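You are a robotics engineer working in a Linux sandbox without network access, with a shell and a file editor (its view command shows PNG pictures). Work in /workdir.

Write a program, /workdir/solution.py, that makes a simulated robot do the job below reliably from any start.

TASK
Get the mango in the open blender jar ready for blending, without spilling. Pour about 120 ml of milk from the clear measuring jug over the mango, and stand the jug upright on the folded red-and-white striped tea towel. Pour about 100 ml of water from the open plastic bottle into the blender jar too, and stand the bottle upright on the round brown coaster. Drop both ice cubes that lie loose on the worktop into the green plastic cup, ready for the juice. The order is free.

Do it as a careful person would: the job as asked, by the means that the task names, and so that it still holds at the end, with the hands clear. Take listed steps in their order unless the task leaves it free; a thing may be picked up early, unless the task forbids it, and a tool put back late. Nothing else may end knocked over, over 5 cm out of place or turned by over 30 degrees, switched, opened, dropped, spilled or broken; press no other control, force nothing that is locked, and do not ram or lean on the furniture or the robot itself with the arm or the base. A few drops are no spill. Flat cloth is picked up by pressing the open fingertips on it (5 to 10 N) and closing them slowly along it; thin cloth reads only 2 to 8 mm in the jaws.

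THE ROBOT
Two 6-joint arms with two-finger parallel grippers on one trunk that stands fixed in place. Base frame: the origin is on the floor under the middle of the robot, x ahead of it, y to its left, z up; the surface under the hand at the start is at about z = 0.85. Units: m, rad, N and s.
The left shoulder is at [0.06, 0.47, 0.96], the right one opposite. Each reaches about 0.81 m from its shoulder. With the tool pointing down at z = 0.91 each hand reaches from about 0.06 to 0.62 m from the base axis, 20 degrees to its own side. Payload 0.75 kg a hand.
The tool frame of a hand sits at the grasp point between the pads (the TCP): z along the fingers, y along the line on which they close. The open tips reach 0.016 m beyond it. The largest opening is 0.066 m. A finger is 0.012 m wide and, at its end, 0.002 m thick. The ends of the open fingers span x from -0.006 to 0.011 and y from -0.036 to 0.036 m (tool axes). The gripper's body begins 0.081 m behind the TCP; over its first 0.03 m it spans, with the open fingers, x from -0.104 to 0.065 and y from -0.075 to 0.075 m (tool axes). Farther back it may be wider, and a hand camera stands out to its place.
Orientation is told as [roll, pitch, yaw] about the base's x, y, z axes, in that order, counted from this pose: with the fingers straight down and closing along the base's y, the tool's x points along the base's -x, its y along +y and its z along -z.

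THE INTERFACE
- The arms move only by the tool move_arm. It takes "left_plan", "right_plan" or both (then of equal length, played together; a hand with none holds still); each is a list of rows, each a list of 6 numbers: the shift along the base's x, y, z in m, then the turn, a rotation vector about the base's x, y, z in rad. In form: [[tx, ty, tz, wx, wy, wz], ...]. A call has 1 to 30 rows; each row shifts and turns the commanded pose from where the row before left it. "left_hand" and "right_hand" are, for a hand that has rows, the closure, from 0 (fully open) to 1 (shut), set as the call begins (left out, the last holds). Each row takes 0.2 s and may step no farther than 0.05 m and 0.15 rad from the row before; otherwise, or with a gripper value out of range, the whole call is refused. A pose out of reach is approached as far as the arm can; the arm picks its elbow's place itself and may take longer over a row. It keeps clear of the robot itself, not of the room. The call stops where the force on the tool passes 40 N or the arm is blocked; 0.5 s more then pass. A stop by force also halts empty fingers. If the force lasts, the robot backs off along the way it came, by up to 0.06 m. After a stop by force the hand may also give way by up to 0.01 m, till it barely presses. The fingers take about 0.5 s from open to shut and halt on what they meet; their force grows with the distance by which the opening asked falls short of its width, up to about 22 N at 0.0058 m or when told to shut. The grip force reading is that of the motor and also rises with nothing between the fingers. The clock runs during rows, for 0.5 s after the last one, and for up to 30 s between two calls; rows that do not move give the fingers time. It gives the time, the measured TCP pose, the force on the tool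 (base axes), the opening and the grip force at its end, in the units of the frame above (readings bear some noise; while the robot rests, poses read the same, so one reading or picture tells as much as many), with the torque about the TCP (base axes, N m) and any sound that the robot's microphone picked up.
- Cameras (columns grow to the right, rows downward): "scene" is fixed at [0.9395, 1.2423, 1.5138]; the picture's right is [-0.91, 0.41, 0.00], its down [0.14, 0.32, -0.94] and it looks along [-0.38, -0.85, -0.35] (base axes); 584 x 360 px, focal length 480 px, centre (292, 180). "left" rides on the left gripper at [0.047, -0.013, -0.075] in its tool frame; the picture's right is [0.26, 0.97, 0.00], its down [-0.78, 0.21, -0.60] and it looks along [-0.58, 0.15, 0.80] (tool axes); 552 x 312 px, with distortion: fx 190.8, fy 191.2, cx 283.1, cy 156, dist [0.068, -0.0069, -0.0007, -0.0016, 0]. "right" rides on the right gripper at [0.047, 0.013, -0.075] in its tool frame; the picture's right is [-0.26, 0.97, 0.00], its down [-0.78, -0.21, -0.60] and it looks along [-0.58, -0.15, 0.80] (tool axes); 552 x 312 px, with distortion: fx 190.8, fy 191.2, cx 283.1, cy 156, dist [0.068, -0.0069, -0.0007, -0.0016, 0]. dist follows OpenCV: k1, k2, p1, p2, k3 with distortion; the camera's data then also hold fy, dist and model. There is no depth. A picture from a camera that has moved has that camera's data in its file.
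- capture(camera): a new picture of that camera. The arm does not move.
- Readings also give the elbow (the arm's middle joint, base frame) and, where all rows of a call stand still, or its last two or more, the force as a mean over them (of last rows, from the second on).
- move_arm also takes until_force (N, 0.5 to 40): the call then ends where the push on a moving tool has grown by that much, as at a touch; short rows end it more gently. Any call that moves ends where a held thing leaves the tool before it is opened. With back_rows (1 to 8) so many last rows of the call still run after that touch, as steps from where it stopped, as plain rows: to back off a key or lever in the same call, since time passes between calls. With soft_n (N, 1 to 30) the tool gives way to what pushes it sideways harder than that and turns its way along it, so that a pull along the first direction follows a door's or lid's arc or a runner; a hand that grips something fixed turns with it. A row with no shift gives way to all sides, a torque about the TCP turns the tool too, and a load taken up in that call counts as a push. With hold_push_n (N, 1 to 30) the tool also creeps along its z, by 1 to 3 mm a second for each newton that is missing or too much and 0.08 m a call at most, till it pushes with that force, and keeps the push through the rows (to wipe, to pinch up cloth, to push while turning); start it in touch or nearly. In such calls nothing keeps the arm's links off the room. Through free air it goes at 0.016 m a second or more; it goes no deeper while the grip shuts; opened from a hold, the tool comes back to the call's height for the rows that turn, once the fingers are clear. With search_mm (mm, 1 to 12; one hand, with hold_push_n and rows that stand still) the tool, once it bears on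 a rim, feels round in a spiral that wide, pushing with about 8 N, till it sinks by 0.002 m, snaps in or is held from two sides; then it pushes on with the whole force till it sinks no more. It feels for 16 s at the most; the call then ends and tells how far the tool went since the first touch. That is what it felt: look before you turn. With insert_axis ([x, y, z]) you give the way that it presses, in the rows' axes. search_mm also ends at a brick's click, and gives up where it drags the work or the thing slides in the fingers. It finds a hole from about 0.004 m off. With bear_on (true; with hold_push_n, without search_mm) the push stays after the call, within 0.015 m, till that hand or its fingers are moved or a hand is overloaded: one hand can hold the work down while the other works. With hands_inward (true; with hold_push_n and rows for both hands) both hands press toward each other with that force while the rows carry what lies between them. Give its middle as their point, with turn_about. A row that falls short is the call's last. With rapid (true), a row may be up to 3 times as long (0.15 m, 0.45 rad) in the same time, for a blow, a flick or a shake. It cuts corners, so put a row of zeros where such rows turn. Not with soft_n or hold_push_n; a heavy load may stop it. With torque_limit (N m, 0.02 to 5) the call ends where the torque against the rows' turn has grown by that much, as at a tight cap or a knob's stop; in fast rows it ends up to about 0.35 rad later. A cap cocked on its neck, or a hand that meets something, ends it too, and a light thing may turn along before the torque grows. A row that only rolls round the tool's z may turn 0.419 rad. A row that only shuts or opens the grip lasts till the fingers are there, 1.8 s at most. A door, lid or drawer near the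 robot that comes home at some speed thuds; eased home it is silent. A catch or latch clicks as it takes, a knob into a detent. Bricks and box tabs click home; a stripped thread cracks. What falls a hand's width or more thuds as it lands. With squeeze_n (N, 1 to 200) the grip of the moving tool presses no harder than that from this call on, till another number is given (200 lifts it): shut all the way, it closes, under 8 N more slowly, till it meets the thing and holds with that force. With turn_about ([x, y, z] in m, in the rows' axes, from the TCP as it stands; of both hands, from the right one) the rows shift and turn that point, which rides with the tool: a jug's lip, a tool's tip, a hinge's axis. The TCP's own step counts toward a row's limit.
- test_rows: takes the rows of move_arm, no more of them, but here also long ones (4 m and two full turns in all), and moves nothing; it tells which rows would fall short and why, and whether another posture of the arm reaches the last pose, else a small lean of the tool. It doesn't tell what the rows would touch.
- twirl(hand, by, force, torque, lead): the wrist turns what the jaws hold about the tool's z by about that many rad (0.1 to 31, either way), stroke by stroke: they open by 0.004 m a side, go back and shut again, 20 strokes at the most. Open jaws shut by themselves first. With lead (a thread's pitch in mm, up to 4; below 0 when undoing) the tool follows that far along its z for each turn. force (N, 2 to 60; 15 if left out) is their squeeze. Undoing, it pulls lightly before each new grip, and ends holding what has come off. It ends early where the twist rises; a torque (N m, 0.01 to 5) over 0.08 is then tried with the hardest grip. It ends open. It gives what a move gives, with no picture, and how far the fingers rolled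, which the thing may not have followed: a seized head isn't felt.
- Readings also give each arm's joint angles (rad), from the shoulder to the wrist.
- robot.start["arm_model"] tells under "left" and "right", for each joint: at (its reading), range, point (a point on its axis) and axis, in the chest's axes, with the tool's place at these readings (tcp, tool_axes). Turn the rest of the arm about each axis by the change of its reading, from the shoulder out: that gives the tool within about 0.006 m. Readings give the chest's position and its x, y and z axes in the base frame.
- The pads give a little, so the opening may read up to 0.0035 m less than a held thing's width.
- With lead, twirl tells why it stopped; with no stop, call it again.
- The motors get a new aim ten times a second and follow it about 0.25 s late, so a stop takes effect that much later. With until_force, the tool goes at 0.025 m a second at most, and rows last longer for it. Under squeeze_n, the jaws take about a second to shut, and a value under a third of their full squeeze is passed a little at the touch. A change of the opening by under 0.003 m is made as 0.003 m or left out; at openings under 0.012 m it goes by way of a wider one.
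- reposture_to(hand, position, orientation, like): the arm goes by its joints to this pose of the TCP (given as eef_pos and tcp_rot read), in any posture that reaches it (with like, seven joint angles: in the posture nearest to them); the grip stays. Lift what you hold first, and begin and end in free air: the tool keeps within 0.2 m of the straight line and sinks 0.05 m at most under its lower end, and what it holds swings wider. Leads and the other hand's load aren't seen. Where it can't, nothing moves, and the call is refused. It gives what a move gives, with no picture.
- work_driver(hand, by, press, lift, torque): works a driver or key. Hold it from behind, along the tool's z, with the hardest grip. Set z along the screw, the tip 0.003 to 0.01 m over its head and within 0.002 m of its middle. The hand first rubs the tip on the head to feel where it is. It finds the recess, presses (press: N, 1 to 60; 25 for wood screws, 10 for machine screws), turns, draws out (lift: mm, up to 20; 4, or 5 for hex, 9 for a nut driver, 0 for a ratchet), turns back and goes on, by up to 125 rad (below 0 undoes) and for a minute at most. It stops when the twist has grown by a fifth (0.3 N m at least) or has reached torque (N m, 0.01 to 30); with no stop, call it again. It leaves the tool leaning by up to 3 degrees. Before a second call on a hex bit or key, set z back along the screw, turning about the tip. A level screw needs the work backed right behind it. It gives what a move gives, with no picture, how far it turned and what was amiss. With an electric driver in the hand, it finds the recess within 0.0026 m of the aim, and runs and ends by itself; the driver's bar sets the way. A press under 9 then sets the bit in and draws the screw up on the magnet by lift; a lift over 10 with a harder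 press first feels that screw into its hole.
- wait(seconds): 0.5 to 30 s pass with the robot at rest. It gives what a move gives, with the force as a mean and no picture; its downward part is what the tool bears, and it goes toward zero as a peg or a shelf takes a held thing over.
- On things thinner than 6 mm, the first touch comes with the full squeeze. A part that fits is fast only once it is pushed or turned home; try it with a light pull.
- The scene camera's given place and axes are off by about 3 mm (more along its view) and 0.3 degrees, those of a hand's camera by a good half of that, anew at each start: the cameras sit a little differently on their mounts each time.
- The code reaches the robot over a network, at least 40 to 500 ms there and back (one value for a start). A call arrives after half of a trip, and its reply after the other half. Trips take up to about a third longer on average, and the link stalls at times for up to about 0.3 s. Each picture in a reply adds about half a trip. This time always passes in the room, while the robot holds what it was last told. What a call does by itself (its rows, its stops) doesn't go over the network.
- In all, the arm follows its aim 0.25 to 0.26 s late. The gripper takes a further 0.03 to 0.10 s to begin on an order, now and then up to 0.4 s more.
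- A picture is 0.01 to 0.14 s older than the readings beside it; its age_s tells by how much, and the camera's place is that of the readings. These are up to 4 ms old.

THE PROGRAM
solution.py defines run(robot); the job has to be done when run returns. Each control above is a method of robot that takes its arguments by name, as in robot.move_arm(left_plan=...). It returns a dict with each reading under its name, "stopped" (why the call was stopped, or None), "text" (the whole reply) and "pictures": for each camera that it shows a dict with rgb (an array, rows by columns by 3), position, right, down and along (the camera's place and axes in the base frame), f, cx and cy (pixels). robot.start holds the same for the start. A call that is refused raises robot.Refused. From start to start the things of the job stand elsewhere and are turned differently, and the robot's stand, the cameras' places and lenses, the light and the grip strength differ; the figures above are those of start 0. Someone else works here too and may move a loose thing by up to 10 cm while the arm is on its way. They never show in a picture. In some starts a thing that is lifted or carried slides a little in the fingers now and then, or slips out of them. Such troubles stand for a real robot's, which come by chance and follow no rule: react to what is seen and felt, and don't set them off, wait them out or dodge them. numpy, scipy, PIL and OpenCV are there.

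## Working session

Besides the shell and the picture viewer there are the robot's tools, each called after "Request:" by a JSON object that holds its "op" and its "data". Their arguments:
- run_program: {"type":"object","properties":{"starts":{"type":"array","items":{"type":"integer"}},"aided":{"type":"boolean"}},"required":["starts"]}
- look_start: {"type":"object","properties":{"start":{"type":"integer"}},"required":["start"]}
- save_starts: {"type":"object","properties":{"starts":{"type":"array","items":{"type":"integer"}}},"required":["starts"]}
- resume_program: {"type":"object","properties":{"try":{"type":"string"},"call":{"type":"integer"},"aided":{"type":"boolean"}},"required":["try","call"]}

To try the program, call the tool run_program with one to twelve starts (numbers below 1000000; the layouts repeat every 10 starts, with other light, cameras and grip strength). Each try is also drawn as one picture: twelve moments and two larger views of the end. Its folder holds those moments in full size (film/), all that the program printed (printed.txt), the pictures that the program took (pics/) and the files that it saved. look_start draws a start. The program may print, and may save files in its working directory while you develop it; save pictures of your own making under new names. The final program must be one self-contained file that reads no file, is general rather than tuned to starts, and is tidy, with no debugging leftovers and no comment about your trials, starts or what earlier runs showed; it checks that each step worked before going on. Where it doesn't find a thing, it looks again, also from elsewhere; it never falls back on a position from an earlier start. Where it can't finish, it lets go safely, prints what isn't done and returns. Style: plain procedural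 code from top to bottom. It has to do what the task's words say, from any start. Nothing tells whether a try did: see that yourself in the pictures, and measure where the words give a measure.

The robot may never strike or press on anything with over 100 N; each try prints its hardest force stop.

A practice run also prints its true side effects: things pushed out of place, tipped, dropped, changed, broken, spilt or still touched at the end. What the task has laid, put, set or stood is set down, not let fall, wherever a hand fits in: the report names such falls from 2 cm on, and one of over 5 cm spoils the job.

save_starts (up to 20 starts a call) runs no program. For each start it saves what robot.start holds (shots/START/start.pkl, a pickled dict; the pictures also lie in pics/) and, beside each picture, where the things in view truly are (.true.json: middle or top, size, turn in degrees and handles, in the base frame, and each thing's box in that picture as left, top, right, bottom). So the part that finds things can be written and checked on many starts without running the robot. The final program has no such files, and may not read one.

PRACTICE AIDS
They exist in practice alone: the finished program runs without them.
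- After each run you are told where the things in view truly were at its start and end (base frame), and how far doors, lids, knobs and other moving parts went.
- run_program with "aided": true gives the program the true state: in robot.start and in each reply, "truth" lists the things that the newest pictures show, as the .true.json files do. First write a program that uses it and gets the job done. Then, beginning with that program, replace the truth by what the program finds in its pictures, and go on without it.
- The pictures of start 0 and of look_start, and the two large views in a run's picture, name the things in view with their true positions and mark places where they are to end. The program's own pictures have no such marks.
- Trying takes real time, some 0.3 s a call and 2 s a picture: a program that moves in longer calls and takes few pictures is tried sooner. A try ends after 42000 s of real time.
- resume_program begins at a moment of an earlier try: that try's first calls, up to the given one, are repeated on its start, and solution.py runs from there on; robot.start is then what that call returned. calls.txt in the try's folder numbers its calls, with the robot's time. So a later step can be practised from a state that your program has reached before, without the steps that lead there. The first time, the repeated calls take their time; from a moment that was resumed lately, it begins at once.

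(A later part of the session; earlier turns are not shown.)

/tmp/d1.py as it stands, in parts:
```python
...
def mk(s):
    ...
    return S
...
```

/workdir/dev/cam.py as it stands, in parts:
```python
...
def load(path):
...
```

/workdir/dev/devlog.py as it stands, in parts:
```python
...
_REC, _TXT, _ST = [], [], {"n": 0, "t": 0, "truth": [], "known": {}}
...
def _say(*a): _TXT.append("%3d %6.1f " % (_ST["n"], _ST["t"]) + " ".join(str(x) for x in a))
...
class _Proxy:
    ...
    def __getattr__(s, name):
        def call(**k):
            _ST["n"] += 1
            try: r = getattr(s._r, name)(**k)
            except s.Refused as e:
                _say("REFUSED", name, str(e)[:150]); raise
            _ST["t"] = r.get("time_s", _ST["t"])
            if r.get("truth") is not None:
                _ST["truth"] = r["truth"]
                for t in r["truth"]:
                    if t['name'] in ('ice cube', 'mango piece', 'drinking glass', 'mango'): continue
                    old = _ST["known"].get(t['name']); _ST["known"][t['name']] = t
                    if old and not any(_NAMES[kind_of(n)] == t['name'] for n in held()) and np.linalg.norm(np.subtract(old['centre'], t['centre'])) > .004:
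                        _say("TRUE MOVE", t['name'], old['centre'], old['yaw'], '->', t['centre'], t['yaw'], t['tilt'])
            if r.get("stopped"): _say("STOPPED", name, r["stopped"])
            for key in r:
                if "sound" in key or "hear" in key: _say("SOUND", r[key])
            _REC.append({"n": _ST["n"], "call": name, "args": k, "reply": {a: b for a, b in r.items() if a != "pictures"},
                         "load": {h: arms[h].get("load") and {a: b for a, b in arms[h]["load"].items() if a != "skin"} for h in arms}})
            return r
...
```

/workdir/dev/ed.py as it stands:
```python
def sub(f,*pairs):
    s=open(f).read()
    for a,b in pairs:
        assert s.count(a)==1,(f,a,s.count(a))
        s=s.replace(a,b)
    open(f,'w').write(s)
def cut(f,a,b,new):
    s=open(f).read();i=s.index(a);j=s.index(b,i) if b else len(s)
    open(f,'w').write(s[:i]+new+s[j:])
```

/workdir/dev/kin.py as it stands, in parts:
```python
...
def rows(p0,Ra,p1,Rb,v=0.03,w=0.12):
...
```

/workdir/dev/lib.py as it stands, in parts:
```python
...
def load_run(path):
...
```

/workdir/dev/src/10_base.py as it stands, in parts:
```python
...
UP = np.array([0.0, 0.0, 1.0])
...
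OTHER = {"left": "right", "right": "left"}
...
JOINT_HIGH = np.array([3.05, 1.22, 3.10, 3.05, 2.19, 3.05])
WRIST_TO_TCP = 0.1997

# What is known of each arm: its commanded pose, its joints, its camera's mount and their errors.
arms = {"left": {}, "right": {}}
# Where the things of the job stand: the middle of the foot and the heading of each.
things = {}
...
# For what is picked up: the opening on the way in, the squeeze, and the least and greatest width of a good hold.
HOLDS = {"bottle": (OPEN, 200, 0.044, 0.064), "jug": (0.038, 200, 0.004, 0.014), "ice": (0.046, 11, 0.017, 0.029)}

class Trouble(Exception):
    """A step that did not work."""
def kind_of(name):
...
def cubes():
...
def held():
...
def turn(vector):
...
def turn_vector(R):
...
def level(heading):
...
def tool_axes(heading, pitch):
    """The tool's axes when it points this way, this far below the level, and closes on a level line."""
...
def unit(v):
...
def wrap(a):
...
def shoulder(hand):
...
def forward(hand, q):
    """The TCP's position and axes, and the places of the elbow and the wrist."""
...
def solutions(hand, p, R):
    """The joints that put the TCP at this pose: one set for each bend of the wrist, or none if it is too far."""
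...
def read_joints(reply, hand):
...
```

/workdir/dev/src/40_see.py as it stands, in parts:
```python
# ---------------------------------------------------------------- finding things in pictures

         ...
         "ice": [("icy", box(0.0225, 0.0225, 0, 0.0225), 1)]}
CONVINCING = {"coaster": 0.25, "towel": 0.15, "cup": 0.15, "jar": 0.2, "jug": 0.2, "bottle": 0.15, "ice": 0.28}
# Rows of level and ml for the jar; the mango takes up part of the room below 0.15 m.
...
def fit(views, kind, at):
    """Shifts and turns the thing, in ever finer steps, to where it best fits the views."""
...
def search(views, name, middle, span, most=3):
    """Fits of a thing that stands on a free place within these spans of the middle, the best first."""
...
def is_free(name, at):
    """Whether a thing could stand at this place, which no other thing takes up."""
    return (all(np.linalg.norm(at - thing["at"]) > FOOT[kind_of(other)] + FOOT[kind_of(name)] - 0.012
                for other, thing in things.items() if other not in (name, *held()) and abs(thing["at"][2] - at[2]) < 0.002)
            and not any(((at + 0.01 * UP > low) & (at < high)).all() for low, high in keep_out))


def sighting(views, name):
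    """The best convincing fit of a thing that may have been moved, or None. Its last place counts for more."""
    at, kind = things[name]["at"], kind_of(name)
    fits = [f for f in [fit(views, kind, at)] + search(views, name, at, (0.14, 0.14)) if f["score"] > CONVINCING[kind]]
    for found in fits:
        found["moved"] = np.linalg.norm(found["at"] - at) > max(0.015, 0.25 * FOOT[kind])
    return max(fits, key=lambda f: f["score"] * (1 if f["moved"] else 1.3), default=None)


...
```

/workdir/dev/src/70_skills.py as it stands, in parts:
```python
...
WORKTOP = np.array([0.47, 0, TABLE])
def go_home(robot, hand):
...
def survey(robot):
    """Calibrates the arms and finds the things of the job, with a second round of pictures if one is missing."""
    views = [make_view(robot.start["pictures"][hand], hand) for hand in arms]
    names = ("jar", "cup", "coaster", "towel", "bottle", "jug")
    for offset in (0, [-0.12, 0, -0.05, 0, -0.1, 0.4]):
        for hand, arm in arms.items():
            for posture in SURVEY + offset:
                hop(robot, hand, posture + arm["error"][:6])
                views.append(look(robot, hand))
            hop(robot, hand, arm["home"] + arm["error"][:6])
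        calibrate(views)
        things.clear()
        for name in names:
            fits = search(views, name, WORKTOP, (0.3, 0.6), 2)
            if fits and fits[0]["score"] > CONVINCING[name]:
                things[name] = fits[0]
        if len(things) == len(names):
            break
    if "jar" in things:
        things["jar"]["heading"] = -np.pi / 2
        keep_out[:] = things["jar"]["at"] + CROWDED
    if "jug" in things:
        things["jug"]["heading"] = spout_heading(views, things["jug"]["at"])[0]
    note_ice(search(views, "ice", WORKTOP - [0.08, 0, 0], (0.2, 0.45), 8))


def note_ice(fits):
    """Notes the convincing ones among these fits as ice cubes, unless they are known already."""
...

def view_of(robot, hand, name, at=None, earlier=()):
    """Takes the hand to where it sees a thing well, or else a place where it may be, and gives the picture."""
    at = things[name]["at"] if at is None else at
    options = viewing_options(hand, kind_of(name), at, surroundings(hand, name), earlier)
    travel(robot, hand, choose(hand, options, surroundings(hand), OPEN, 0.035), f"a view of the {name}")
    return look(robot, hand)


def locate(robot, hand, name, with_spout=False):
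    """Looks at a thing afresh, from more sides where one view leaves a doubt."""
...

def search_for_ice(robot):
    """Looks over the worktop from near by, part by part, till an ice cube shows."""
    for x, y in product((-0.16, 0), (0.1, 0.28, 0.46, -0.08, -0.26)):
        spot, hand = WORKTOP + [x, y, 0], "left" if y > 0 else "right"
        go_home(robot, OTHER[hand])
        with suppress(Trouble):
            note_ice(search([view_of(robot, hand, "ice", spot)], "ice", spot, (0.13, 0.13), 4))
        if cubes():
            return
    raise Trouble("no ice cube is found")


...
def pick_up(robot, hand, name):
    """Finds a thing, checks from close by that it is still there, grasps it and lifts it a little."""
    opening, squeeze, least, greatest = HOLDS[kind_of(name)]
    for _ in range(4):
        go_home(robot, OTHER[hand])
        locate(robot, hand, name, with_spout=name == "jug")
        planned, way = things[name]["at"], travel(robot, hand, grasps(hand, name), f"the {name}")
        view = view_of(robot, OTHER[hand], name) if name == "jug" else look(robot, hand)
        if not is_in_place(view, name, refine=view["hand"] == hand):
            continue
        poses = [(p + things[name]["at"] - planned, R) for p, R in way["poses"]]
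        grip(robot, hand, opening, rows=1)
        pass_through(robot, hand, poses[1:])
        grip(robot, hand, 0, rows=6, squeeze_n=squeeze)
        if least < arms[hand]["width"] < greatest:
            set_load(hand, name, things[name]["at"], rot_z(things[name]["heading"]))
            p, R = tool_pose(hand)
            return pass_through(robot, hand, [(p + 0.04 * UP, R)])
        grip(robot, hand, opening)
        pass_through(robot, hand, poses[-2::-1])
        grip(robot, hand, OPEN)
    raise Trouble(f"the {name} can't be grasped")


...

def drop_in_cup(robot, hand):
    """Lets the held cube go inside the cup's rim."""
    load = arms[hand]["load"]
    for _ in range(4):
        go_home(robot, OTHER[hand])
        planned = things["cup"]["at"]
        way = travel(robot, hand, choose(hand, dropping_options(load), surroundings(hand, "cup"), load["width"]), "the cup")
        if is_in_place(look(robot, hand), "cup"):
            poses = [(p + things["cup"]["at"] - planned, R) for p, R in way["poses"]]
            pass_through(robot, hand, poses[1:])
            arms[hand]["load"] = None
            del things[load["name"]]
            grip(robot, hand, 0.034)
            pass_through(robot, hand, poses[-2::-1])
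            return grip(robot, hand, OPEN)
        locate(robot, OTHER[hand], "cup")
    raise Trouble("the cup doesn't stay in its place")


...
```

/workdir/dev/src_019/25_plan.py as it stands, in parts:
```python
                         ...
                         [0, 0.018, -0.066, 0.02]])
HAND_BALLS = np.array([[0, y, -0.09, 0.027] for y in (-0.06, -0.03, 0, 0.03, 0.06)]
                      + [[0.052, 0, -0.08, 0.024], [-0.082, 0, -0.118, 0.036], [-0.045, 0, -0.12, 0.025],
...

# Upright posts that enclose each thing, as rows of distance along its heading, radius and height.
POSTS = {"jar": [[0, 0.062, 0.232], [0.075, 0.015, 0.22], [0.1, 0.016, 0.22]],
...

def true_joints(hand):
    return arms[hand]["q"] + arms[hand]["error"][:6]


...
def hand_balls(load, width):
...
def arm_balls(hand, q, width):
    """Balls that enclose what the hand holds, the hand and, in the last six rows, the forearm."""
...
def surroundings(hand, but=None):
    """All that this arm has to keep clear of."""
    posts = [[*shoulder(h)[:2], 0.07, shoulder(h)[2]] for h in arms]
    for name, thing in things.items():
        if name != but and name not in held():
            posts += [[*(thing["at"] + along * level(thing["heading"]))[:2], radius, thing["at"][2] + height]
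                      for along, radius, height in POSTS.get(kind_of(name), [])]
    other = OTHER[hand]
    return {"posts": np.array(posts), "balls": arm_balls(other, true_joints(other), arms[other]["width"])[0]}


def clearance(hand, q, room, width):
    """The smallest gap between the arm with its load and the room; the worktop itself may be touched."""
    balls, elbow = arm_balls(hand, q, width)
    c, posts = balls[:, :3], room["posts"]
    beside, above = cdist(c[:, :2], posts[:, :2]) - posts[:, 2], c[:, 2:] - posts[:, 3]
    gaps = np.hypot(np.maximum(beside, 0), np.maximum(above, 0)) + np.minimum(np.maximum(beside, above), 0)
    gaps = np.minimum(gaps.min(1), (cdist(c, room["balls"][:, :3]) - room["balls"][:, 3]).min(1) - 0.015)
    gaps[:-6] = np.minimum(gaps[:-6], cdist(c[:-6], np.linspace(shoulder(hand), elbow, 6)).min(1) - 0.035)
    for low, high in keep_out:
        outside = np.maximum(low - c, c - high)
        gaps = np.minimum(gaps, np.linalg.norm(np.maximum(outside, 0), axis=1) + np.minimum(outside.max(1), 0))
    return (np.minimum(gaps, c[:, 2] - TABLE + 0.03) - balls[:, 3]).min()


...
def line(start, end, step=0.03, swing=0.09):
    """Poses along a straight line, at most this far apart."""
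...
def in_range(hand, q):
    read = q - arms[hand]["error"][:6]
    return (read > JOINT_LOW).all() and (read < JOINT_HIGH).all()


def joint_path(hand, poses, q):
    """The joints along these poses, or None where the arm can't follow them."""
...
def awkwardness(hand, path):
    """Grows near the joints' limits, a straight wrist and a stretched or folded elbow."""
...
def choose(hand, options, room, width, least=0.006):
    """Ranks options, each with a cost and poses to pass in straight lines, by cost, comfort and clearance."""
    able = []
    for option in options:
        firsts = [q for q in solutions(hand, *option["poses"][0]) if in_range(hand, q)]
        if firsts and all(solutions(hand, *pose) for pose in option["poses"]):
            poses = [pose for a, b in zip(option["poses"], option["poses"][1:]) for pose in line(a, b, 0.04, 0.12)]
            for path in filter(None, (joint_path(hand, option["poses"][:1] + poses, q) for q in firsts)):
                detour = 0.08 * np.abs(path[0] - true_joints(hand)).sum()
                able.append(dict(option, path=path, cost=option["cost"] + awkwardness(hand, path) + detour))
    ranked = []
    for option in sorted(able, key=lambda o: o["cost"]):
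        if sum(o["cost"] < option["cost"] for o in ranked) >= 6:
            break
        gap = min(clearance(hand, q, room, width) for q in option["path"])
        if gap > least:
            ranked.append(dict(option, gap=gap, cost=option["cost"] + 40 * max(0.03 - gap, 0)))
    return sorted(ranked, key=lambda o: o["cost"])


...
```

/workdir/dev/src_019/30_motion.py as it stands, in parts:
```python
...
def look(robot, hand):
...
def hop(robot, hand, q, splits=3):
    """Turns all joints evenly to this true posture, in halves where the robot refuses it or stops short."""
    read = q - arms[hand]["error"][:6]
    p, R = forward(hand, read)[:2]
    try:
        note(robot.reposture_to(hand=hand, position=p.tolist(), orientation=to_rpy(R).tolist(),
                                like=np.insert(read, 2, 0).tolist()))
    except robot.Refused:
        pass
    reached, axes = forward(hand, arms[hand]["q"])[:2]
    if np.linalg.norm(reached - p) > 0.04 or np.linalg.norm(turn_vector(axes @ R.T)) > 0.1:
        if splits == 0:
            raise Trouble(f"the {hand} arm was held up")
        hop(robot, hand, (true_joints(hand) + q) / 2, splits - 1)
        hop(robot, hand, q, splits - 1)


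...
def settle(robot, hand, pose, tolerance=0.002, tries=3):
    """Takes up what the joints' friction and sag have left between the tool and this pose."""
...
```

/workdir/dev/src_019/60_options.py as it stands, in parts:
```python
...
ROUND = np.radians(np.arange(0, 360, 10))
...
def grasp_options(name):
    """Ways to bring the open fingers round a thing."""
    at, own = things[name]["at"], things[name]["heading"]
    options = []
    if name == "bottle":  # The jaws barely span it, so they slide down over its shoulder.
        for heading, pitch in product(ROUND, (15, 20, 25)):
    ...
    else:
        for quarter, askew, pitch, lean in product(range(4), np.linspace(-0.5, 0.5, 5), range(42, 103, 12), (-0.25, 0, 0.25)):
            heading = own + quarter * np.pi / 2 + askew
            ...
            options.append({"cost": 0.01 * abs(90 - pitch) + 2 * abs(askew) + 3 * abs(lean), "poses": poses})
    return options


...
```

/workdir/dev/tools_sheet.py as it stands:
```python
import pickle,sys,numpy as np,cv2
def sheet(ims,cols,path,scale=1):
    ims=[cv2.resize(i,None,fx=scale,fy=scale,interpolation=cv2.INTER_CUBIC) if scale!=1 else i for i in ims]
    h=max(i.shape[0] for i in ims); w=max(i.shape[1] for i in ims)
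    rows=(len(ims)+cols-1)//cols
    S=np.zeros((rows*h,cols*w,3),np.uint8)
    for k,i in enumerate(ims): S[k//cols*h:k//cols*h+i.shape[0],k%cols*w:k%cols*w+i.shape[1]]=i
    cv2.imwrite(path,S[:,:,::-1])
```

```bash
cd /workdir && grep -n -i "ice\|cup" runs/019_start15/log.txt | cut -c1-190 | sed -n 1,32p; for s in 11 12 18; do grep "TRUE MOVE plastic" runs/019_start$s/log.txt | cut -c1-150; done
```

```text
5:      cup [ 0.268 -0.091] 0.63 [err 0 1] 
10:      ice cube 1 [ 0.382 -0.033] 0.39 [err -0 2 -5deg] 
11:      ice cube 2 [0.248 0.072] 0.32 [err -1 2 4deg]
94:218  272.1 right -> a view of the ice cube 2 cost 0.25 gap 0.068 [ 1.3  0.4  1.2 -0.1  1.3  0.2] cpu 0.0
95:219  272.1 recognise ice cube 2 1 True [err -2 1 -1deg] of 0.91[err -2 1 -1deg] 0.00[err -40 -87 11deg] 0.00[err -103 -15 19deg]
96:220  273.9 right -> the ice cube 2 cost 0.29 gap 0.029 [ 1.2  0.6  1.1  0.1  1.2 -0.6] cpu 0.0
97:221  273.9 in place? ice cube 2 True 0.54[err -0 1 -1deg]
102:236  298.4 right -> a view of the ice cube 2 cost 0.18 gap 0.069 [ 1.1  0.5  1.1  0.1  1.4 -0.6] cpu 0.0
103:237  298.4 recognise ice cube 2 1 True [err -0 1 -3deg] of 0.00[err -39 -67 34deg] 0.40[err -0 1 -3deg] 0.00[err -14 12 -24deg]
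104:238  299.9 right -> the ice cube 2 cost 0.21 gap 0.029 [ 1.2  0.6  1.1  0.1  1.2 -0.5] cpu 0.0
105:239  299.9 in place? ice cube 2 True 0.48[err -0 1 -1deg]
108:251  317.9 right -> the cup cost 0.15 gap 0.096 [ 1.   0.1  1.5  0.   1.5 -0.4] cpu 0.0
109:252  317.9 in place? cup True 0.41[err 0 1]
112:264  335.4 right -> a view of the ice cube 1 cost 0.46 gap 0.081 [ 0.9  0.2  1.4  0.   1.4 -0.1] cpu 0.0
113:265  335.4 recognise ice cube 1 1 True [err 0 2 -5deg] of 0.00[err -71 -66 31deg] 0.79[err 0 2 -5deg] 0.00[err 102 -22 -6deg]
114:266  337.4 right -> the ice cube 1 cost 2.16 gap 0.000 [ 1.   0.4  1.5 -0.2  1.  -0.1] cpu 0.0
115:267  337.4 in place? ice cube 1 True 0.28[err -0 3 -1deg]
117:269  340.9 TRUE MOVE plastic cup [0.268, -0.092, 0.9] 55.0 -> [0.275, -0.084, 0.905] 56.0 13
118:270  342.0 TRUE MOVE plastic cup [0.275, -0.084, 0.905] 56.0 -> [0.261, -0.096, 0.904] 61.0 46
119:271  343.2 TRUE MOVE plastic cup [0.261, -0.096, 0.904] 61.0 -> [0.266, -0.097, 0.882] 116.0 85
121:282  359.1 right -> the cup cost 0.12 gap 0.070 [ 1.1  0.1  1.5 -0.   1.5  0. ] cpu 0.0
122:283  359.1 in place? cup False 0.63[err -25 -6]
123:286  363.4 left -> a view of the cup cost 0.76 gap 0.048 [ 1.3 -0.   1.9 -0.3  0.7  0.5] cpu 0.1
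124:287  363.4 recognise cup 1 False [err -31 56] of 0.24[err -31 56]
125:288  365.5 left -> a view of the cup cost 0.64 gap 0.044 [ 1.2  0.1  1.1  0.   1.6 -0.2] cpu 0.0
126:289  365.5 recognise cup 2 True [err 20 16] of 0.22[err 20 16]
128:291  368.6 right -> the cup cost 0.02 gap 0.051 [ 1.   0.2  1.4  0.   1.5 -0. ] cpu 0.0
129:292  368.6 in place? cup False 0.10[err 0 8]
130:295  373.0 left -> a view of the cup cost 0.74 gap 0.045 [ 1.3 -0.   1.9 -0.2  0.7  0.4] cpu 0.1
131:296  373.0 recognise cup 1 True [err 12 24] of 0.22[err 12 24]
133:300  378.2 right -> the cup cost 0.01 gap 0.059 [ 1.1  0.2  1.4 -0.   1.5  0. ] cpu 0.0
134:301  378.2 in place? cup False 0.08[err 2 7]
312  393.1 TRUE MOVE plastic cup [0.255, 0.027, 0.9] -3.0 -> [0.254, 0.021, 0.903] -3.0 7
315  396.8 TRUE MOVE plastic cup [0.254, 0.022, 0.903] -3.0 -> [0.255, 0.028, 0.9] -1.0 0
```

```bash
cd /workdir && export OMP_NUM_THREADS=1 OPENBLAS_NUM_THREADS=1 && sed -i 's/max(0.015, 0.25 \* FOOT\[kind\])/max(0.015, 0.3 * FOOT[kind])/' dev/src/40_see.py && cat > /tmp/g1.py <<'EOF'
exec(open('/workdir/dev/lib.py').read())
D,V=load_run('/workdir/runs/019_start15');things.update(V[267]['things'])
for h in arms: arms[h]['load']=None
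h='right'
for r in D['rec']:
    if 266<=r['n']<=274 and 'right_joint angles' in r['reply']:
        q=read_joints(r['reply'],h)+arms[h]['error'][:6];p,R=forward(h,q)[:2];B=arm_balls(h,q,r['reply']['right_grip_width'])[0]
        c=things['cup']['at'];be=np.linalg.norm((B[:,:3]-c)[:,:2],axis=1)-.037;ab=B[:,2]-c[2]-.101
        g=np.hypot(np.maximum(be,0),np.maximum(ab,0))+np.minimum(np.maximum(be,ab),0)-B[:,3]
        print(r['n'],r['call'],(p-things['ice cube 1']['at']).round(4),R[:,2].round(2),'cup gap',np.sort(g)[:3].round(4),np.argsort(g)[:3],len(r['args'].get('right_plan',[])),r['reply']['right_force'])
print(hand_balls(None,.046).round(3)[[5,12,19]])
EOF
python3 /tmp/g1.py; ls runs/019_start15/film runs/019_start15/pics | head -30
```

```text
266 reposture_to [-0.0286 -0.0215  0.0848] [ 0.29  0.1  -0.95] cup gap [-0.0028  0.0036  0.0171] [5 3 6] 0 [1.1, 2.0, 5.5]
268 move_arm [-0.0275 -0.0206  0.0827] [ 0.29  0.1  -0.95] cup gap [-0.0017  0.0088  0.0181] [5 3 6] 1 [-0.4, -1.8, 3.8]
269 move_arm [-0.0131 -0.0032  0.0751] [ 0.32  0.14 -0.94] cup gap [0.0121 0.0195 0.0251] [ 5 19  6] 5 [-4.0, -8.0, 14.0]
270 move_arm [-0.0165 -0.0043  0.0415] [ 0.29  0.09 -0.95] cup gap [0.0002 0.0052 0.0098] [19 18  5] 3 [1.3, 1.8, 3.5]
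271 move_arm [-0.0171 -0.0054  0.0407] [ 0.28  0.08 -0.96] cup gap [-0.0004  0.0045  0.0089] [19 18  5] 3 [7.0, 12.8, -1.2]
272 move_arm [-0.0161 -0.0055  0.0468] [ 0.29  0.09 -0.95] cup gap [0.0023 0.007  0.0094] [19 18  5] 3 [4.0, 7.9, -6.0]
273 move_arm [-0.0025  0.0013  0.0427] [ 0.32  0.14 -0.94] cup gap [0.0103 0.0108 0.0195] [19 18 17] 5 [2.6, 4.7, 6.0]
274 move_arm [-0.0031 -0.0003  0.0243] [ 0.31  0.12 -0.94] cup gap [0.0093 0.0103 0.0161] [18 19 17] 3 [-9.3, -13.1, 9.6]
[[ 0.019  0.039 -0.046  0.015]
 [ 0.019 -0.039 -0.046  0.015]
 [ 0.052  0.    -0.08   0.024]]
runs/019_start15/film:
00_0s.png
01_24s.png
02_50s.png
03_84s.png
04_113s.png
05_143s.png
06_181s.png
07_229s.png
08_287s.png
09_375s.png
10_465s.png
11_556s.png

runs/019_start15/pics:
000_left.json
000_left.png
000_right.json
000_right.png
000_scene.json
000_scene.png
002_left.json
002_left.png
004_left.json
004_left.png
006_left.json
006_left.png
009_left.json
009_left.png
011_left.json
```

```bash
cd /workdir && export OMP_NUM_THREADS=1 OPENBLAS_NUM_THREADS=1 && cat > /tmp/e1.py <<'EOF'
import sys;sys.path.insert(0,'/workdir/dev')
from ed import *
f='/workdir/dev/src/25_plan.py'
cut(f,'# Upright posts','def true_joints','''# Upright posts that enclose each thing, as rows of distance along its heading, top radius, height and taper.
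# The cup tips at a touch, so it gets more room.
POSTS = {"jar": [[0, 0.062, 0.232, 0.05], [0.075, 0.015, 0.22, 0], [0.1, 0.016, 0.22, 0]],
         "jug": [[0, 0.06, 0.146, 0.06], [0.058, 0.014, 0.146, 0], [-0.075, 0.014, 0.136, 0], [-0.094, 0.014, 0.136, 0]],
         "bottle": [[0, 0.033, 0.15, 0], [0, 0.025, 0.18, 0], [0, 0.016, 0.214, 0]],
         "cup": [[0, 0.043, 0.109, 0.08]],
         "ice": [[0, 0.016, 0.024, 0]]}


''')
sub(f,('for y in (-0.06, -0.03, 0, 0.03, 0.06)]','for y in np.linspace(-0.055, 0.055, 5)]'),
('0.07, shoulder(h)[2]] for','0.07, shoulder(h)[2], 0] for'),
('''radius, thing["at"][2] + height]
                      for along, radius, height in''','''radius, thing["at"][2] + height, taper]
                      for along, radius, height, taper in'''),
('''    beside, above = cdist(c[:, :2], posts[:, :2]) - posts[:, 2], c[:, 2:] - posts[:, 3]
''','''    above = c[:, 2:] - posts[:, 3]
    beside = cdist(c[:, :2], posts[:, :2]) - posts[:, 2] - posts[:, 4] * np.minimum(above, 0)
'''))
EOF
python3 /tmp/e1.py; cat > /tmp/g2.py <<'EOF'
exec(open('/tmp/d1.py').read().split("if __name__")[0])
import time
from itertools import product
for s in range(10):
  S=mk(s)
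  S.things['jug']['at']=S.things['towel']['at'];S.things['bottle']['at']=S.things['coaster']['at']
  for name in S.cubes():
    o=''
    for h in S.arms:
        r=S.choose(h,S.grasp_options(name),S.surroundings(h,name),.046,-.02)
        if r: o+=' %s cost %.2f gap %.3f z %s |'%(h,r[0]['cost'],r[0]['gap'],r[0]['poses'][-1][1][:,2].round(2))
    print(s,name,o)
EOF
python3 /tmp/g2.py
```

```text
0 ice cube 1  left cost 0.39 gap 0.032 z [-0. -0. -1.] |
0 ice cube 2  left cost 0.91 gap 0.014 z [-0. -0. -1.] | right cost 2.64 gap 0.021 z [ 0.21  0.58 -0.78] |
1 ice cube 1  left cost 0.83 gap 0.025 z [ 0.04 -0.41 -0.91] | right cost 2.68 gap 0.003 z [ 0.7   0.25 -0.67] |
1 ice cube 2  left cost 1.50 gap 0.026 z [-0.06 -0.58 -0.81] | right cost 2.92 gap -0.014 z [ 0.07  0.2  -0.98] |
2 ice cube 1  left cost 0.23 gap 0.032 z [ 0. -0. -1.] | right cost 2.19 gap 0.006 z [ 0.35  0.47 -0.81] |
2 ice cube 2  left cost 0.30 gap 0.032 z [ 0. -0. -1.] | right cost 0.47 gap 0.032 z [ 0.07  0.19 -0.98] |
3 ice cube 1  left cost 1.33 gap 0.025 z [ 0.72 -0.18 -0.67] | right cost 4.97 gap -0.013 z [ 0.63  0.43 -0.65] |
3 ice cube 2  left cost 0.85 gap 0.031 z [-0.15 -0.57 -0.81] | right cost 3.33 gap -0.007 z [ 0.74 -0.01 -0.67] |
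4 ice cube 1  left cost 0.23 gap 0.032 z [ 0. -0. -1.] | right cost 3.25 gap 0.008 z [ 0.61  0.43 -0.67] |
4 ice cube 2  left cost 0.36 gap 0.029 z [ 0. -0. -1.] | right cost 1.17 gap 0.026 z [ 0.13  0.38 -0.91] |
5 ice cube 1  left cost 2.29 gap -0.011 z [ 0.39 -0.11 -0.91] | right cost 1.85 gap 0.002 z [ 0.06  0.2  -0.98] |
5 ice cube 2  left cost 0.37 gap 0.032 z [ 0.  0. -1.] | right cost 0.73 gap 0.031 z [ 0.4   0.07 -0.91] |
6 ice cube 1  left cost 0.24 gap 0.032 z [ 0. -0. -1.] | right cost 3.70 gap -0.018 z [ 0.22  0.71 -0.67] |
6 ice cube 2  left cost 0.41 gap 0.032 z [ 0.21 -0.03 -0.98] |
7 ice cube 1  left cost 0.68 gap 0.027 z [ 0.09 -0.4  -0.91] | right cost 1.47 gap 0.020 z [ 0.72  0.17 -0.67] |
7 ice cube 2  left cost 0.88 gap 0.031 z [ 0.59 -0.01 -0.81] | right cost 0.88 gap 0.031 z [ 0.59 -0.01 -0.81] |
8 ice cube 1  left cost 0.95 gap 0.013 z [ 0. -0. -1.] | right cost 1.07 gap 0.017 z [ 0.21  0.35 -0.91] |
8 ice cube 2  left cost 0.44 gap 0.030 z [-0.   -0.21 -0.98] | right cost 1.55 gap 0.010 z [ 0.01  0.41 -0.91] |
9 ice cube 1  left cost 0.76 gap 0.018 z [-0. -0. -1.] |
9 ice cube 2  left cost 0.63 gap 0.023 z [ 0.15 -0.15 -0.98] | right cost 4.31 gap -0.013 z [ 0.53  0.53 -0.67] |
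```

```bash
cd /workdir && export OMP_NUM_THREADS=1 OPENBLAS_NUM_THREADS=1 && cat > /tmp/g3.py <<'EOF'
exec(open('/tmp/d1.py').read().split("if __name__")[0])
from itertools import product
S=mk(5);S.things['jug']['at']=S.things['towel']['at'];S.things['bottle']['at']=S.things['coaster']['at']
name='ice cube 1';at,own=S.things[name]['at'],S.things[name]['heading'];out=[]
for h in S.arms:
  room=S.surroundings(h,name)
  for heading,pitch,lean in product(np.radians(np.arange(0,360,10)),range(42,127,6),(-.4,-.3,-.2,-.1,0,.1,.2,.3,.4)):
    R=S.turn(lean*S.level(heading))@S.tool_axes(heading,np.radians(pitch));p=at+.014*S.UP-.007*R[:,2]
    q=[q for q in S.solutions(h,p,R) if S.in_range(h,q)]
    if not q: continue
    g0=S.clearance(h,q[0],room,.042)
    if g0<.003: continue
    for nm,d in(('axis',-R[:,2]),('up',S.UP),('mix',S.unit(S.UP-R[:,2]))):
        P=S.joint_path(h,[(p+t*d,R) for t in(.02,.04,.06,.08)],q[0])
        if P: out.append((round(min(g0,*[S.clearance(h,x,room,.042) for x in P]),4),round(g0,4),h,nm,round(np.degrees(heading)),round(np.degrees(S.wrap(4*(heading-own)))/4),pitch,lean,round(S.awkwardness(h,P),2)))
for o in sorted(out)[::-1][:14]:print(o)
print()
for o in [o for o in sorted(out)[::-1] if o[3]=='axis' and abs(o[5])<30 and abs(o[7])<.31][:6]:print(o)
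EOF
python3 /tmp/g3.py | sed 's/np.float64//g'
```

```text
((0.0192), (0.0192), 'left', 'mix', 300, -44, 42, 0.2, (3.5))
((0.0192), (0.0192), 'left', 'axis', 300, -44, 42, 0.2, (3.87))
((0.0191), (0.0191), 'left', 'mix', 290, 36, 42, 0.4, (4.62))
((0.0191), (0.0191), 'left', 'axis', 290, 36, 42, 0.4, (4.45))
((0.019), (0.019), 'left', 'mix', 300, -44, 42, 0.3, (1.03))
((0.019), (0.019), 'left', 'axis', 300, -44, 42, 0.3, (1.14))
((0.0183), (0.0183), 'right', 'mix', 110, 36, 126, -0.4, (1.0))
((0.0183), (0.0183), 'right', 'axis', 110, 36, 126, -0.4, (1.57))
((0.0183), (0.0183), 'left', 'mix', 290, 36, 48, 0.4, (0.65))
((0.0183), (0.0183), 'left', 'mix', 110, 36, 126, -0.4, (0.91))
((0.0183), (0.0183), 'left', 'axis', 290, 36, 48, 0.4, (1.1))
((0.0183), (0.0183), 'left', 'axis', 110, 36, 126, -0.4, (0.55))
((0.0176), (0.0176), 'left', 'mix', 290, 36, 42, 0.3, (6.92))
((0.0176), (0.0176), 'left', 'axis', 290, 36, 42, 0.3, (7.38))

((0.0105), (0.0105), 'left', 'axis', 320, -24, 42, -0.2, (4.05))
((0.0094), (0.0094), 'left', 'axis', 140, -24, 126, 0.2, (0.28))
((0.0077), (0.0077), 'left', 'axis', 320, -24, 42, -0.3, (7.28))
((0.0069), (0.0069), 'right', 'axis', 70, -4, 84, -0.2, (0.01))
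((0.0069), (0.0069), 'left', 'axis', 70, -4, 84, -0.2, (1.51))
((0.0068), (0.0068), 'left', 'axis', 140, -24, 120, 0.2, (0.18))
```

```bash
cd /workdir && export OMP_NUM_THREADS=1 OPENBLAS_NUM_THREADS=1 && cat > /tmp/g4.py <<'EOF'
exec(open('/workdir/dev/lib.py').read())
out=[];hops=[]
for path in sorted(glob.glob('/workdir/runs/019*/log.pkl')):
    D=pickle.load(open(path,'rb'));last={}
    for r in D['rec']:
        if 'left_eef_pos' not in r['reply']: continue
        for h in arms:
            p=np.array(r['reply'][h+'_eef_pos']);rows=r['args'].get(h+'_plan');L=r['load'][h]
            if rows and h in last:
                d=np.sum(rows,0)[:3]
                if np.linalg.norm(d)>.001 and not(len(rows)==2 and rows[0][2]==-.004): out.append((np.linalg.norm(p-last[h]-d),path[-10:-8],r['n'],L and L['name'],(d*1000).round(),((p-last[h]-d)*1000).round(),len(rows),r['reply'][h+'_force']))
            if r['call']=='reposture_to' and r['args']['hand']==h: hops.append((p-r['args']['position'],L and L['name']))
            last[h]=p
for kind in(None,'ice','bottle','jug'):
    X=[o for o in out if (o[3] and o[3].split()[0])==kind];e=np.array([o[0] for o in X])*1000
    H=np.array([d for d,L in hops if (L and L.split()[0])==kind])*1000
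    print(kind,len(X),np.percentile(e,[50,80,90,97]).round(1),'hop z',np.percentile(H[:,2],[2,50,98]).round(1),'xy',np.percentile(np.hypot(H[:,0],H[:,1]),[50,98]).round(1))
    if kind in(None,'ice'):
        for o in sorted(X,key=lambda o:-o[0])[:9]:print('   ',*o[1:])
EOF
python3 /tmp/g4.py
```

```text
None 263 [ 3.3  9.7 14.9 22.4] hop z [-24.3  -6.    0.9] xy [3.7 9.2]
    15 229 None [ 2. -9. 39.] [ -3.  -6. -29.] 6 [-2.0, -2.7, -9.8]
    14 278 None [-0.  2. 41.] [ -1.   2. -27.] 6 [-2.7, 5.9, -8.3]
    15 460 None [ -7. -22.  66.] [ -6.  -1. -27.] 11 [6.9, 8.3, -5.5]
    18 282 None [-1.  0. 41.] [ -0.   2. -26.] 6 [-1.9, 5.3, -7.5]
    13 294 None [-51.  42.  24.] [ -0.   1. -25.] 11 [11.6, 9.5, -6.4]
    15 273 None [ 13.   6. -28.] [-1.  2. 24.] 5 [2.6, 4.7, 6.0]
    14 249 None [-1.  1. 40.] [ -2.   2. -24.] 6 [-4.9, 8.2, -8.3]
    18 310 None [ 1.  0. 41.] [ -1.   1. -22.] 6 [-3.5, 8.0, -6.3]
    16 116 None [  0.   1. 118.] [  1.  -0. -22.] 17 [-1.2, -1.8, -8.8]
ice 124 [ 2.5  7.7 15.6 19.1] hop z [-25.2  -8.1  -2.4] xy [2.7 5.9]
    15 278 ice cube 1 [ 0.  0. 40.] [ -0.  -8. -32.] 6 [-6.0, -10.2, -5.7]
    15 246 ice cube 2 [ 0.  0. 40.] [ -2.  -6. -27.] 6 [-1.5, -4.4, -8.6]
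    18 299 ice cube 1 [ 1.  0. 40.] [ -3.   4. -20.] 6 [-0.1, 1.6, -9.4]
    14 240 ice cube 1 [ 0.  0. 40.] [ -3.   5. -19.] 6 [-1.0, 2.6, -10.6]
    13 312 ice cube 1 [ 0.  0. 40.] [ -3.   5. -18.] 6 [-1.5, 1.1, -9.1]
    18 269 ice cube 2 [ 1.  1. 40.] [ -4.   4. -18.] 6 [1.1, 1.3, -9.9]
    11 242 ice cube 1 [-0. -0. 40.] [ -0.   2. -18.] 6 [-2.0, 1.2, -7.5]
    12 276 ice cube 1 [ 0. -0. 40.] [ -3.   5. -17.] 6 [-0.6, 1.2, -9.0]
    13 338 ice cube 2 [ 1.  1. 41.] [ -1.  -0. -18.] 6 [-2.0, 1.7, -9.3]
bottle 183 [ 2.4  7.6 14.3 20.1] hop z [-33.6 -16.7  -3.1] xy [ 2.9 10.9]
jug 202 [ 2.  10.5 15.1 19.7] hop z [-30.9 -14.9  -4.1] xy [ 2.1 13.5]
```

```bash
cd /workdir && export OMP_NUM_THREADS=1 OPENBLAS_NUM_THREADS=1 && cat > /tmp/g5.py <<'EOF'
exec(open('/workdir/dev/lib.py').read())
H=[]
for path in sorted(glob.glob('/workdir/runs/019*/log.pkl')):
    D=pickle.load(open(path,'rb'));last={}
    for r in D['rec']:
        if 'left_eef_pos' not in r['reply']: continue
        if r['call']=='reposture_to':
            h=r['args']['hand'];q=np.delete(r['args']['like'],2);L=r['load'][h]
            if h in last:H.append((read_joints(r['reply'],h)-q,q-last[h],bool(L and L['liquid']),path[-10:-8],h,q))
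        for h in arms:last[h]=read_joints(r['reply'],h)
for load in(False,True):
    E=np.array([h[0] for h in H if h[2]==load]);Dq=np.array([h[1] for h in H if h[2]==load])
    print(load,len(E));print(np.percentile(E,[2,50,98],axis=0).round(3))
    print(' moving +',[np.median(E[Dq[:,j]>.1,j]).round(3).item() for j in range(6)],' moving -',[np.median(E[Dq[:,j]<-.1,j]).round(3).item() for j in range(6)])
for s in sorted({h[3] for h in H}):
    E=np.array([h[0] for h in H if h[3]==s and not h[2]]);print(s,np.percentile(E[:,1],[5,95]).round(3),np.percentile(E[:,2],[5,95]).round(3),np.percentile(E[:,0],[5,95]).round(3))
EOF
python3 /tmp/g5.py
```

```text
False 778
[[-0.007 -0.001 -0.009 -0.012 -0.009 -0.011]
 [-0.002  0.009  0.    -0.001  0.001  0.   ]
 [ 0.008  0.044  0.018  0.013  0.016  0.01 ]]
 moving + [-0.004, 0.004, -0.005, -0.006, -0.004, -0.005]  moving - [0.005, 0.03, 0.013, 0.005, 0.009, 0.004]
True 99
[[-0.006  0.006 -0.008 -0.038 -0.014 -0.039]
 [ 0.     0.013  0.011  0.002  0.002  0.001]
 [ 0.006  0.052  0.024  0.056  0.016  0.038]]
 moving + [-0.003, 0.01, -0.004, -0.008, -0.003, -0.006]  moving - [0.004, 0.045, 0.019, 0.003, 0.008, 0.013]
10 [0.    0.042] [-0.006  0.016] [-0.005  0.006]
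11 [0.001 0.041] [-0.009  0.017] [-0.006  0.007]
12 [0.001 0.041] [-0.008  0.017] [-0.005  0.006]
13 [0.003 0.043] [-0.008  0.017] [-0.006  0.007]
14 [0.    0.042] [-0.008  0.018] [-0.007  0.006]
15 [-0.001  0.036] [-0.008  0.017] [-0.006  0.006]
16 [0.001 0.04 ] [-0.008  0.015] [-0.006  0.006]
18 [-0.     0.043] [-0.007  0.016] [-0.006  0.006]
19 [0.    0.038] [-0.007  0.016] [-0.006  0.007]
```

```bash
cd /workdir && export OMP_NUM_THREADS=1 OPENBLAS_NUM_THREADS=1
cat > /tmp/e1.py <<'EOF'
import sys;sys.path.insert(0,'/workdir/dev')
from ed import *
sub('/workdir/dev/src/25_plan.py',('40 * max(0.03 - gap, 0)))','40 * max(0.03 - gap, 0) + 200 * max(0.01 - gap, 0)))'))
sub('/workdir/dev/src/30_motion.py',('''    read = q - arms[hand]["error"][:6]
    p, R''','''    read = q - arms[hand]["error"][:6] - LIFTING_LAG * (q < true_joints(hand))
    p, R'''),('''> 0.04 or np.linalg.norm(turn_vector(axes @ R.T)) > 0.1:''','''> 0.05 or np.linalg.norm(turn_vector(axes @ R.T)) > 0.13:'''))
sub('/workdir/dev/src/10_base.py',('''WRIST_TO_TCP = 0.1997
''','''WRIST_TO_TCP = 0.1997
# By how much friction and weight leave each joint short of its aim when it lifts the arm.
LIFTING_LAG = np.array([0, 0.026, 0.011, 0, 0, 0])
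'''),('(0.046, 11, 0.017, 0.029)','(0.046, 11, 0.019, 0.034)'))
cut('/workdir/dev/src/60_options.py','''        for quarter, askew, pitch''','''    return options''','''        balls = hand_balls(None, HOLDS["ice"][0])
        for heading, pitch, lean in product(ROUND, range(42, 127, 12), (-0.25, 0, 0.25)):
            R = turn(lean * level(heading)) @ tool_axes(heading, np.radians(pitch))
            p = at - 0.007 * R[:, 2] * [1, 1, 0] + (0.005 + (balls[:, 3] - balls[:, :3] @ R[2]).max()) * UP
            poses = [(p - 0.075 * R[:, 2] + 0.012 * R[:, 0] + 0.025 * UP, R), (p - 0.045 * R[:, 2], R), (p, R)]
            askew = abs(wrap(4 * (heading - own))) / 4
            options.append({"cost": 0.01 * abs(86 - pitch) + 2 * askew + 3 * abs(lean), "poses": poses})
''')
EOF
python3 /tmp/e1.py; sed -i 's/-.02)$/-.004)/; s/z %s |/z %s h %.3f askew %.0f|/; s/\[:,2\].round(2))/[:,2].round(2),r[0]["poses"][-1][0][2]-.85,np.degrees(S.wrap(4*(S.heading_of(r[0]["poses"][0][1][:,1])-S.things[name]["heading"])))\/4)/' /tmp/g2.py; time python3 /tmp/g2.py
```

```text
0 ice cube 1  left cost 0.54 gap 0.035 z [-0. -0. -1.] h 0.022 askew 4|
0 ice cube 2  left cost 0.95 gap 0.016 z [ 0.  0. -1.] h 0.022 askew 1| right cost 2.64 gap 0.018 z [ 0.1   0.58 -0.81] h 0.021 askew -9|
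1 ice cube 1  left cost 0.80 gap 0.028 z [ 0.07 -0.4  -0.91] h 0.022 askew 5| right cost 2.46 gap 0.013 z [ 0.73  0.13 -0.67] h 0.020 askew 5|
1 ice cube 2  left cost 1.53 gap 0.020 z [-0.1  -0.58 -0.81] h 0.021 askew 10| right cost 6.24 gap -0.002 z [-0.06  0.31 -0.95] h 0.028 askew -10|
2 ice cube 1  left cost 0.35 gap 0.035 z [ 0. -0. -1.] h 0.022 askew -3| right cost 1.95 gap 0.023 z [ 0.38  0.45 -0.81] h 0.019 askew -3|
2 ice cube 2  left cost 0.36 gap 0.035 z [-0. -0. -1.] h 0.022 askew 1| right cost 0.48 gap 0.035 z [ 0.07  0.2  -0.98] h 0.022 askew 1|
3 ice cube 1  left cost 1.45 gap 0.023 z [ 0.73 -0.13 -0.67] h 0.020 askew 4| right cost 7.23 gap -0.002 z [ 0.64  0.37 -0.67] h 0.020 askew 44|
3 ice cube 2  left cost 0.96 gap 0.035 z [-0.1  -0.58 -0.81] h 0.021 askew 5| right cost 6.37 gap 0.002 z [ 0.75 -0.1  -0.65] h 0.026 askew -5|
4 ice cube 1  left cost 0.29 gap 0.035 z [ 0. -0. -1.] h 0.022 askew -1| right cost 3.07 gap 0.013 z [-0.01  0.62 -0.78] h 0.027 askew -1|
4 ice cube 2  left cost 0.51 gap 0.030 z [ 0. -0. -1.] h 0.022 askew -5| right cost 1.00 gap 0.034 z [ 0.14  0.38 -0.91] h 0.022 askew -15|
5 ice cube 1  left cost 3.72 gap 0.005 z [ 0.38 -0.45 -0.81] h 0.021 askew -34| right cost 3.60 gap 0.002 z [ 0.07  0.2  -0.98] h 0.021 askew -4|
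5 ice cube 2  left cost 0.33 gap 0.035 z [ 0.04 -0.2  -0.98] h 0.022 askew -0| right cost 0.71 gap 0.023 z [-0.04  0.2  -0.98] h 0.022 askew 0|
6 ice cube 1  left cost 0.37 gap 0.035 z [ 0. -0. -1.] h 0.022 askew -3| right cost 2.88 gap 0.017 z [ 0.41  0.64 -0.65] h 0.026 askew -3|
6 ice cube 2  left cost 0.45 gap 0.030 z [ 0.2  -0.04 -0.98] h 0.022 askew -3|
7 ice cube 1  left cost 0.63 gap 0.030 z [ 0.07 -0.4  -0.91] h 0.022 askew -3| right cost 1.40 gap 0.023 z [ 0.73  0.13 -0.67] h 0.020 askew -3|
7 ice cube 2  left cost 0.87 gap 0.033 z [ 0.59  0.   -0.81] h 0.021 askew 1| right cost 0.86 gap 0.033 z [ 0.59  0.   -0.81] h 0.021 askew 1|
8 ice cube 1  left cost 1.04 gap 0.012 z [ 0. -0. -1.] h 0.022 askew 1| right cost 1.04 gap 0.017 z [ 0.2   0.35 -0.91] h 0.022 askew 1|
8 ice cube 2  left cost 0.41 gap 0.031 z [-0.   -0.21 -0.98] h 0.022 askew 1| right cost 1.45 gap 0.013 z [ 0.    0.41 -0.91] h 0.022 askew 1|
9 ice cube 1  left cost 0.68 gap 0.027 z [-0.   -0.21 -0.98] h 0.022 askew 4|
9 ice cube 2  left cost 0.58 gap 0.027 z [ 0.13 -0.16 -0.98] h 0.022 askew -5|
real	0m21.826s
user	0m21.761s
sys	0m0.056s
```

```bash
cd /workdir && export OMP_NUM_THREADS=1 OPENBLAS_NUM_THREADS=1 && cat > /tmp/g3.py <<'EOF'
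exec(open('/tmp/d1.py').read().split("if __name__")[0])
from itertools import product
S=mk(5);S.things['jug']['at']=S.things['towel']['at'];S.things['bottle']['at']=S.things['coaster']['at']
name='ice cube 1';at,own=S.things[name]['at'],S.things[name]['heading'];out=[];balls=S.hand_balls(None,.046)
for h in S.arms:
  room=S.surroundings(h,name)
  for heading,pitch,lean in product(np.radians(np.arange(0,360,5)),range(42,133,6),(-.35,-.25,-.12,0,.12,.25,.35)):
    R=S.turn(lean*S.level(heading))@S.tool_axes(heading,np.radians(pitch));p = at - 0.007 * R[:, 2] * [1, 1, 0] + (0.005 + (balls[:, 3] - balls[:, :3] @ R[2]).max()) * S.UP
    for q in [q for q in S.solutions(h,p,R) if S.in_range(h,q)]:
      if S.clearance(h,q,room,.046)<.003: continue
      poses = [(p - 0.075 * R[:, 2] + 0.012 * R[:, 0] + 0.025 * S.UP, R), (p - 0.045 * R[:, 2], R), (p, R)]
      P=S.joint_path(h,S.line(poses[2],poses[1],.04)+S.line(poses[1],poses[0],.04),q)
      if P:
        G=[S.clearance(h,x,room,.046) for x in P];x=P[np.argmin(G)]
        per=[S.clearance(h,x,dict(room,posts=room['posts'][[k]]),.046) for k in range(len(room['posts']))]
        out.append((round(min(G),4),h,round(np.degrees(heading)),round(np.degrees(S.wrap(4*(heading-own)))/4),pitch,lean,round(S.awkwardness(h,P),2),round((p+.016*R[:,2])[2]-.85,3),int(np.argmin(G)),room['posts'][np.argmin(per)][:2].round(2).tolist()))
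for o in [o for o in sorted(out)[::-1] if o[6]<2.5][:22]:print(o)
EOF
python3 /tmp/g3.py | sed 's/np.float64//g'
```

```text
((0.0271), 'left', 300, -44, 42, 0.25, (2.33), (0.016), 0, [0.48, 0.0])
((0.0271), 'left', 300, -44, 42, 0.25, (2.28), (0.016), 0, [0.48, 0.0])
((0.0241), 'left', 295, 41, 48, 0.35, (0.55), (0.018), 0, [0.27, -0.09])
((0.0241), 'left', 295, 41, 48, 0.35, (0.46), (0.018), 0, [0.27, -0.09])
((0.0239), 'left', 110, 36, 132, -0.35, (2.02), (0.015), 0, [0.48, 0.0])
((0.0239), 'left', 110, 36, 132, -0.35, (1.28), (0.015), 0, [0.48, 0.0])
((0.0238), 'left', 290, 36, 54, 0.35, (0.14), (0.017), 0, [0.48, 0.0])
((0.0238), 'left', 290, 36, 48, 0.35, (1.72), (0.018), 0, [0.48, 0.0])
((0.0238), 'left', 290, 36, 48, 0.35, (1.01), (0.018), 0, [0.48, 0.0])
((0.0236), 'left', 295, 41, 48, 0.25, (1.2), (0.015), 0, [0.48, 0.0])
((0.0236), 'left', 295, 41, 48, 0.25, (0.56), (0.015), 0, [0.48, 0.0])
((0.0234), 'left', 300, -44, 42, 0.35, (0.6), (0.019), 0, [0.27, -0.09])
((0.0234), 'left', 300, -44, 42, 0.35, (0.56), (0.019), 0, [0.27, -0.09])
((0.0232), 'left', 115, 41, 132, -0.25, (1.34), (0.013), 0, [0.48, 0.0])
((0.0232), 'left', 115, 41, 132, -0.25, (0.69), (0.013), 0, [0.48, 0.0])
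((0.023), 'left', 115, 41, 132, -0.35, (0.58), (0.015), 0, [0.27, -0.09])
((0.023), 'left', 115, 41, 132, -0.35, (0.56), (0.015), 0, [0.27, -0.09])
((0.023), 'left', 110, 36, 126, -0.35, (0.26), (0.015), 0, [0.27, -0.09])
((0.0212), 'left', 300, -44, 48, 0.12, (1.24), (0.012), 0, [0.48, 0.0])
((0.0212), 'left', 300, -44, 48, 0.12, (0.53), (0.012), 0, [0.48, 0.0])
((0.0209), 'left', 290, 36, 48, 0.25, (2.02), (0.015), 0, [0.48, 0.0])
((0.0209), 'left', 290, 36, 48, 0.25, (1.2), (0.015), 0, [0.48, 0.0])
```

```bash
cd /workdir && export OMP_NUM_THREADS=1 OPENBLAS_NUM_THREADS=1 && cat > /tmp/e1.py <<'EOF'
import sys;sys.path.insert(0,'/workdir/dev')
from ed import *
sub('/workdir/dev/src/25_plan.py',('200 * max(0.01 - gap, 0)','200 * max(0.015 - gap, 0)'))
sub('/workdir/dev/src/40_see.py',('"ice": 0.28}','"ice": 0.4}'),('"cup": 0.15, "jar": 0.2','"cup": 0.25, "jar": 0.25'))
f='/workdir/dev/src/70_skills.py'
cut(f,'''    note_ice(search(views, "ice", WORKTOP''','def view_of','''    for found in search(views, "ice", WORKTOP - [0.08, 0, 0], (0.2, 0.45), 8):
        if found["score"] > 0.6 * CONVINCING["ice"] and is_free("ice", found["at"]) and len(cubes()) < 2:
            note_cube(found)


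def note_cube(found):
    things[next(name for name in map("ice cube {}".format, count(1)) if name not in things)] = found


''')
cut(f,'def search_for_ice','# ------','''def finds_new_cube(robot, view, spot):
    """Whether a view shows a loose cube near this spot that wasn't known; a second view has to bear it out."""
    for found in search([view], "ice", spot, (0.13, 0.13))[:2]:
        if found["score"] > CONVINCING["ice"]:
            found = fit([view_of(robot, view["hand"], "ice", found["at"], [view])], "ice", found["at"])
            if found["score"] > CONVINCING["ice"] and is_free("ice", found["at"]):
                note_cube(found)
                return True
    return False


def search_for_ice(robot):
    """Looks over the worktop from near by, part by part, till an ice cube shows."""
    for x, y in product((-0.16, 0), (0.1, 0.28, 0.46, -0.08, -0.26)):
        spot, hand = WORKTOP + [x, y, 0], "left" if y > 0 else "right"
        go_home(robot, OTHER[hand])
        with suppress(Trouble):
            if finds_new_cube(robot, view_of(robot, hand, "ice", spot), spot):
                return
    raise Trouble("no ice cube is found")


''')
sub(f,('''        view = view_of(robot, OTHER[hand], name) if name == "jug" else look(robot, hand)
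''','''        settle(robot, hand, way["poses"][0], 0.005)
        view = view_of(robot, OTHER[hand], name) if name == "jug" else look(robot, hand)
'''))
sub('/workdir/dev/src/40_see.py',('FOOT[kind_of(name)] - 0.012','FOOT[kind_of(name)] - 0.006'))
sub('/workdir/dev/src/90_main.py',('''        try:
            pick_up''','''        go_home(robot, OTHER[hand])
        locate(robot, hand, "cup")
        try:
            pick_up'''),('''    drop_in_cup(robot, hand)
''','''    drop_in_cup(robot, hand)
    if finds_new_cube(robot, view_of(robot, hand, "cup"), things["cup"]["at"]):
        print("A loose cube lies near the cup.")
'''))
sub('/workdir/dev/devlog.py',('''                for t in r["truth"]:
''','''                for t in r["truth"]:
                    if t['name'] == 'ice cube' and not any(kind_of(n) == 'ice' for n in held()):
                        K = _ST.setdefault("ice", [])
                        if all(np.linalg.norm(np.subtract(c, t['centre'])) > .003 for c in K):
                            K.append(t['centre']); _say("TRUE ICE", t['centre'], t['yaw'])
'''))
EOF
python3 /tmp/e1.py; sed -n '/^def run/,$p' dev/src/90_main.py | tail -12
```

```text
        in_jar += job["poured"]
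        print(f"Poured {job['poured']:.0f} ml of {job['liquid']}.")
        if not is_poured(job):
            undone.append(f"pouring {job['amount']} ml of {job['liquid']}")
        if not job["stood"]:
            undone.append(f"standing the {job['vessel']} on the {job['mat']}")
    for cube in ("first", "second"):
        if not persist(robot, fetch_ice):
            undone.append(f"dropping the {cube} ice cube into the cup")
    for hand in arms:
        persist(robot, go_home, hand)
    print("Not done: " + "; ".join(undone) + "." if undone else "Done.")
```

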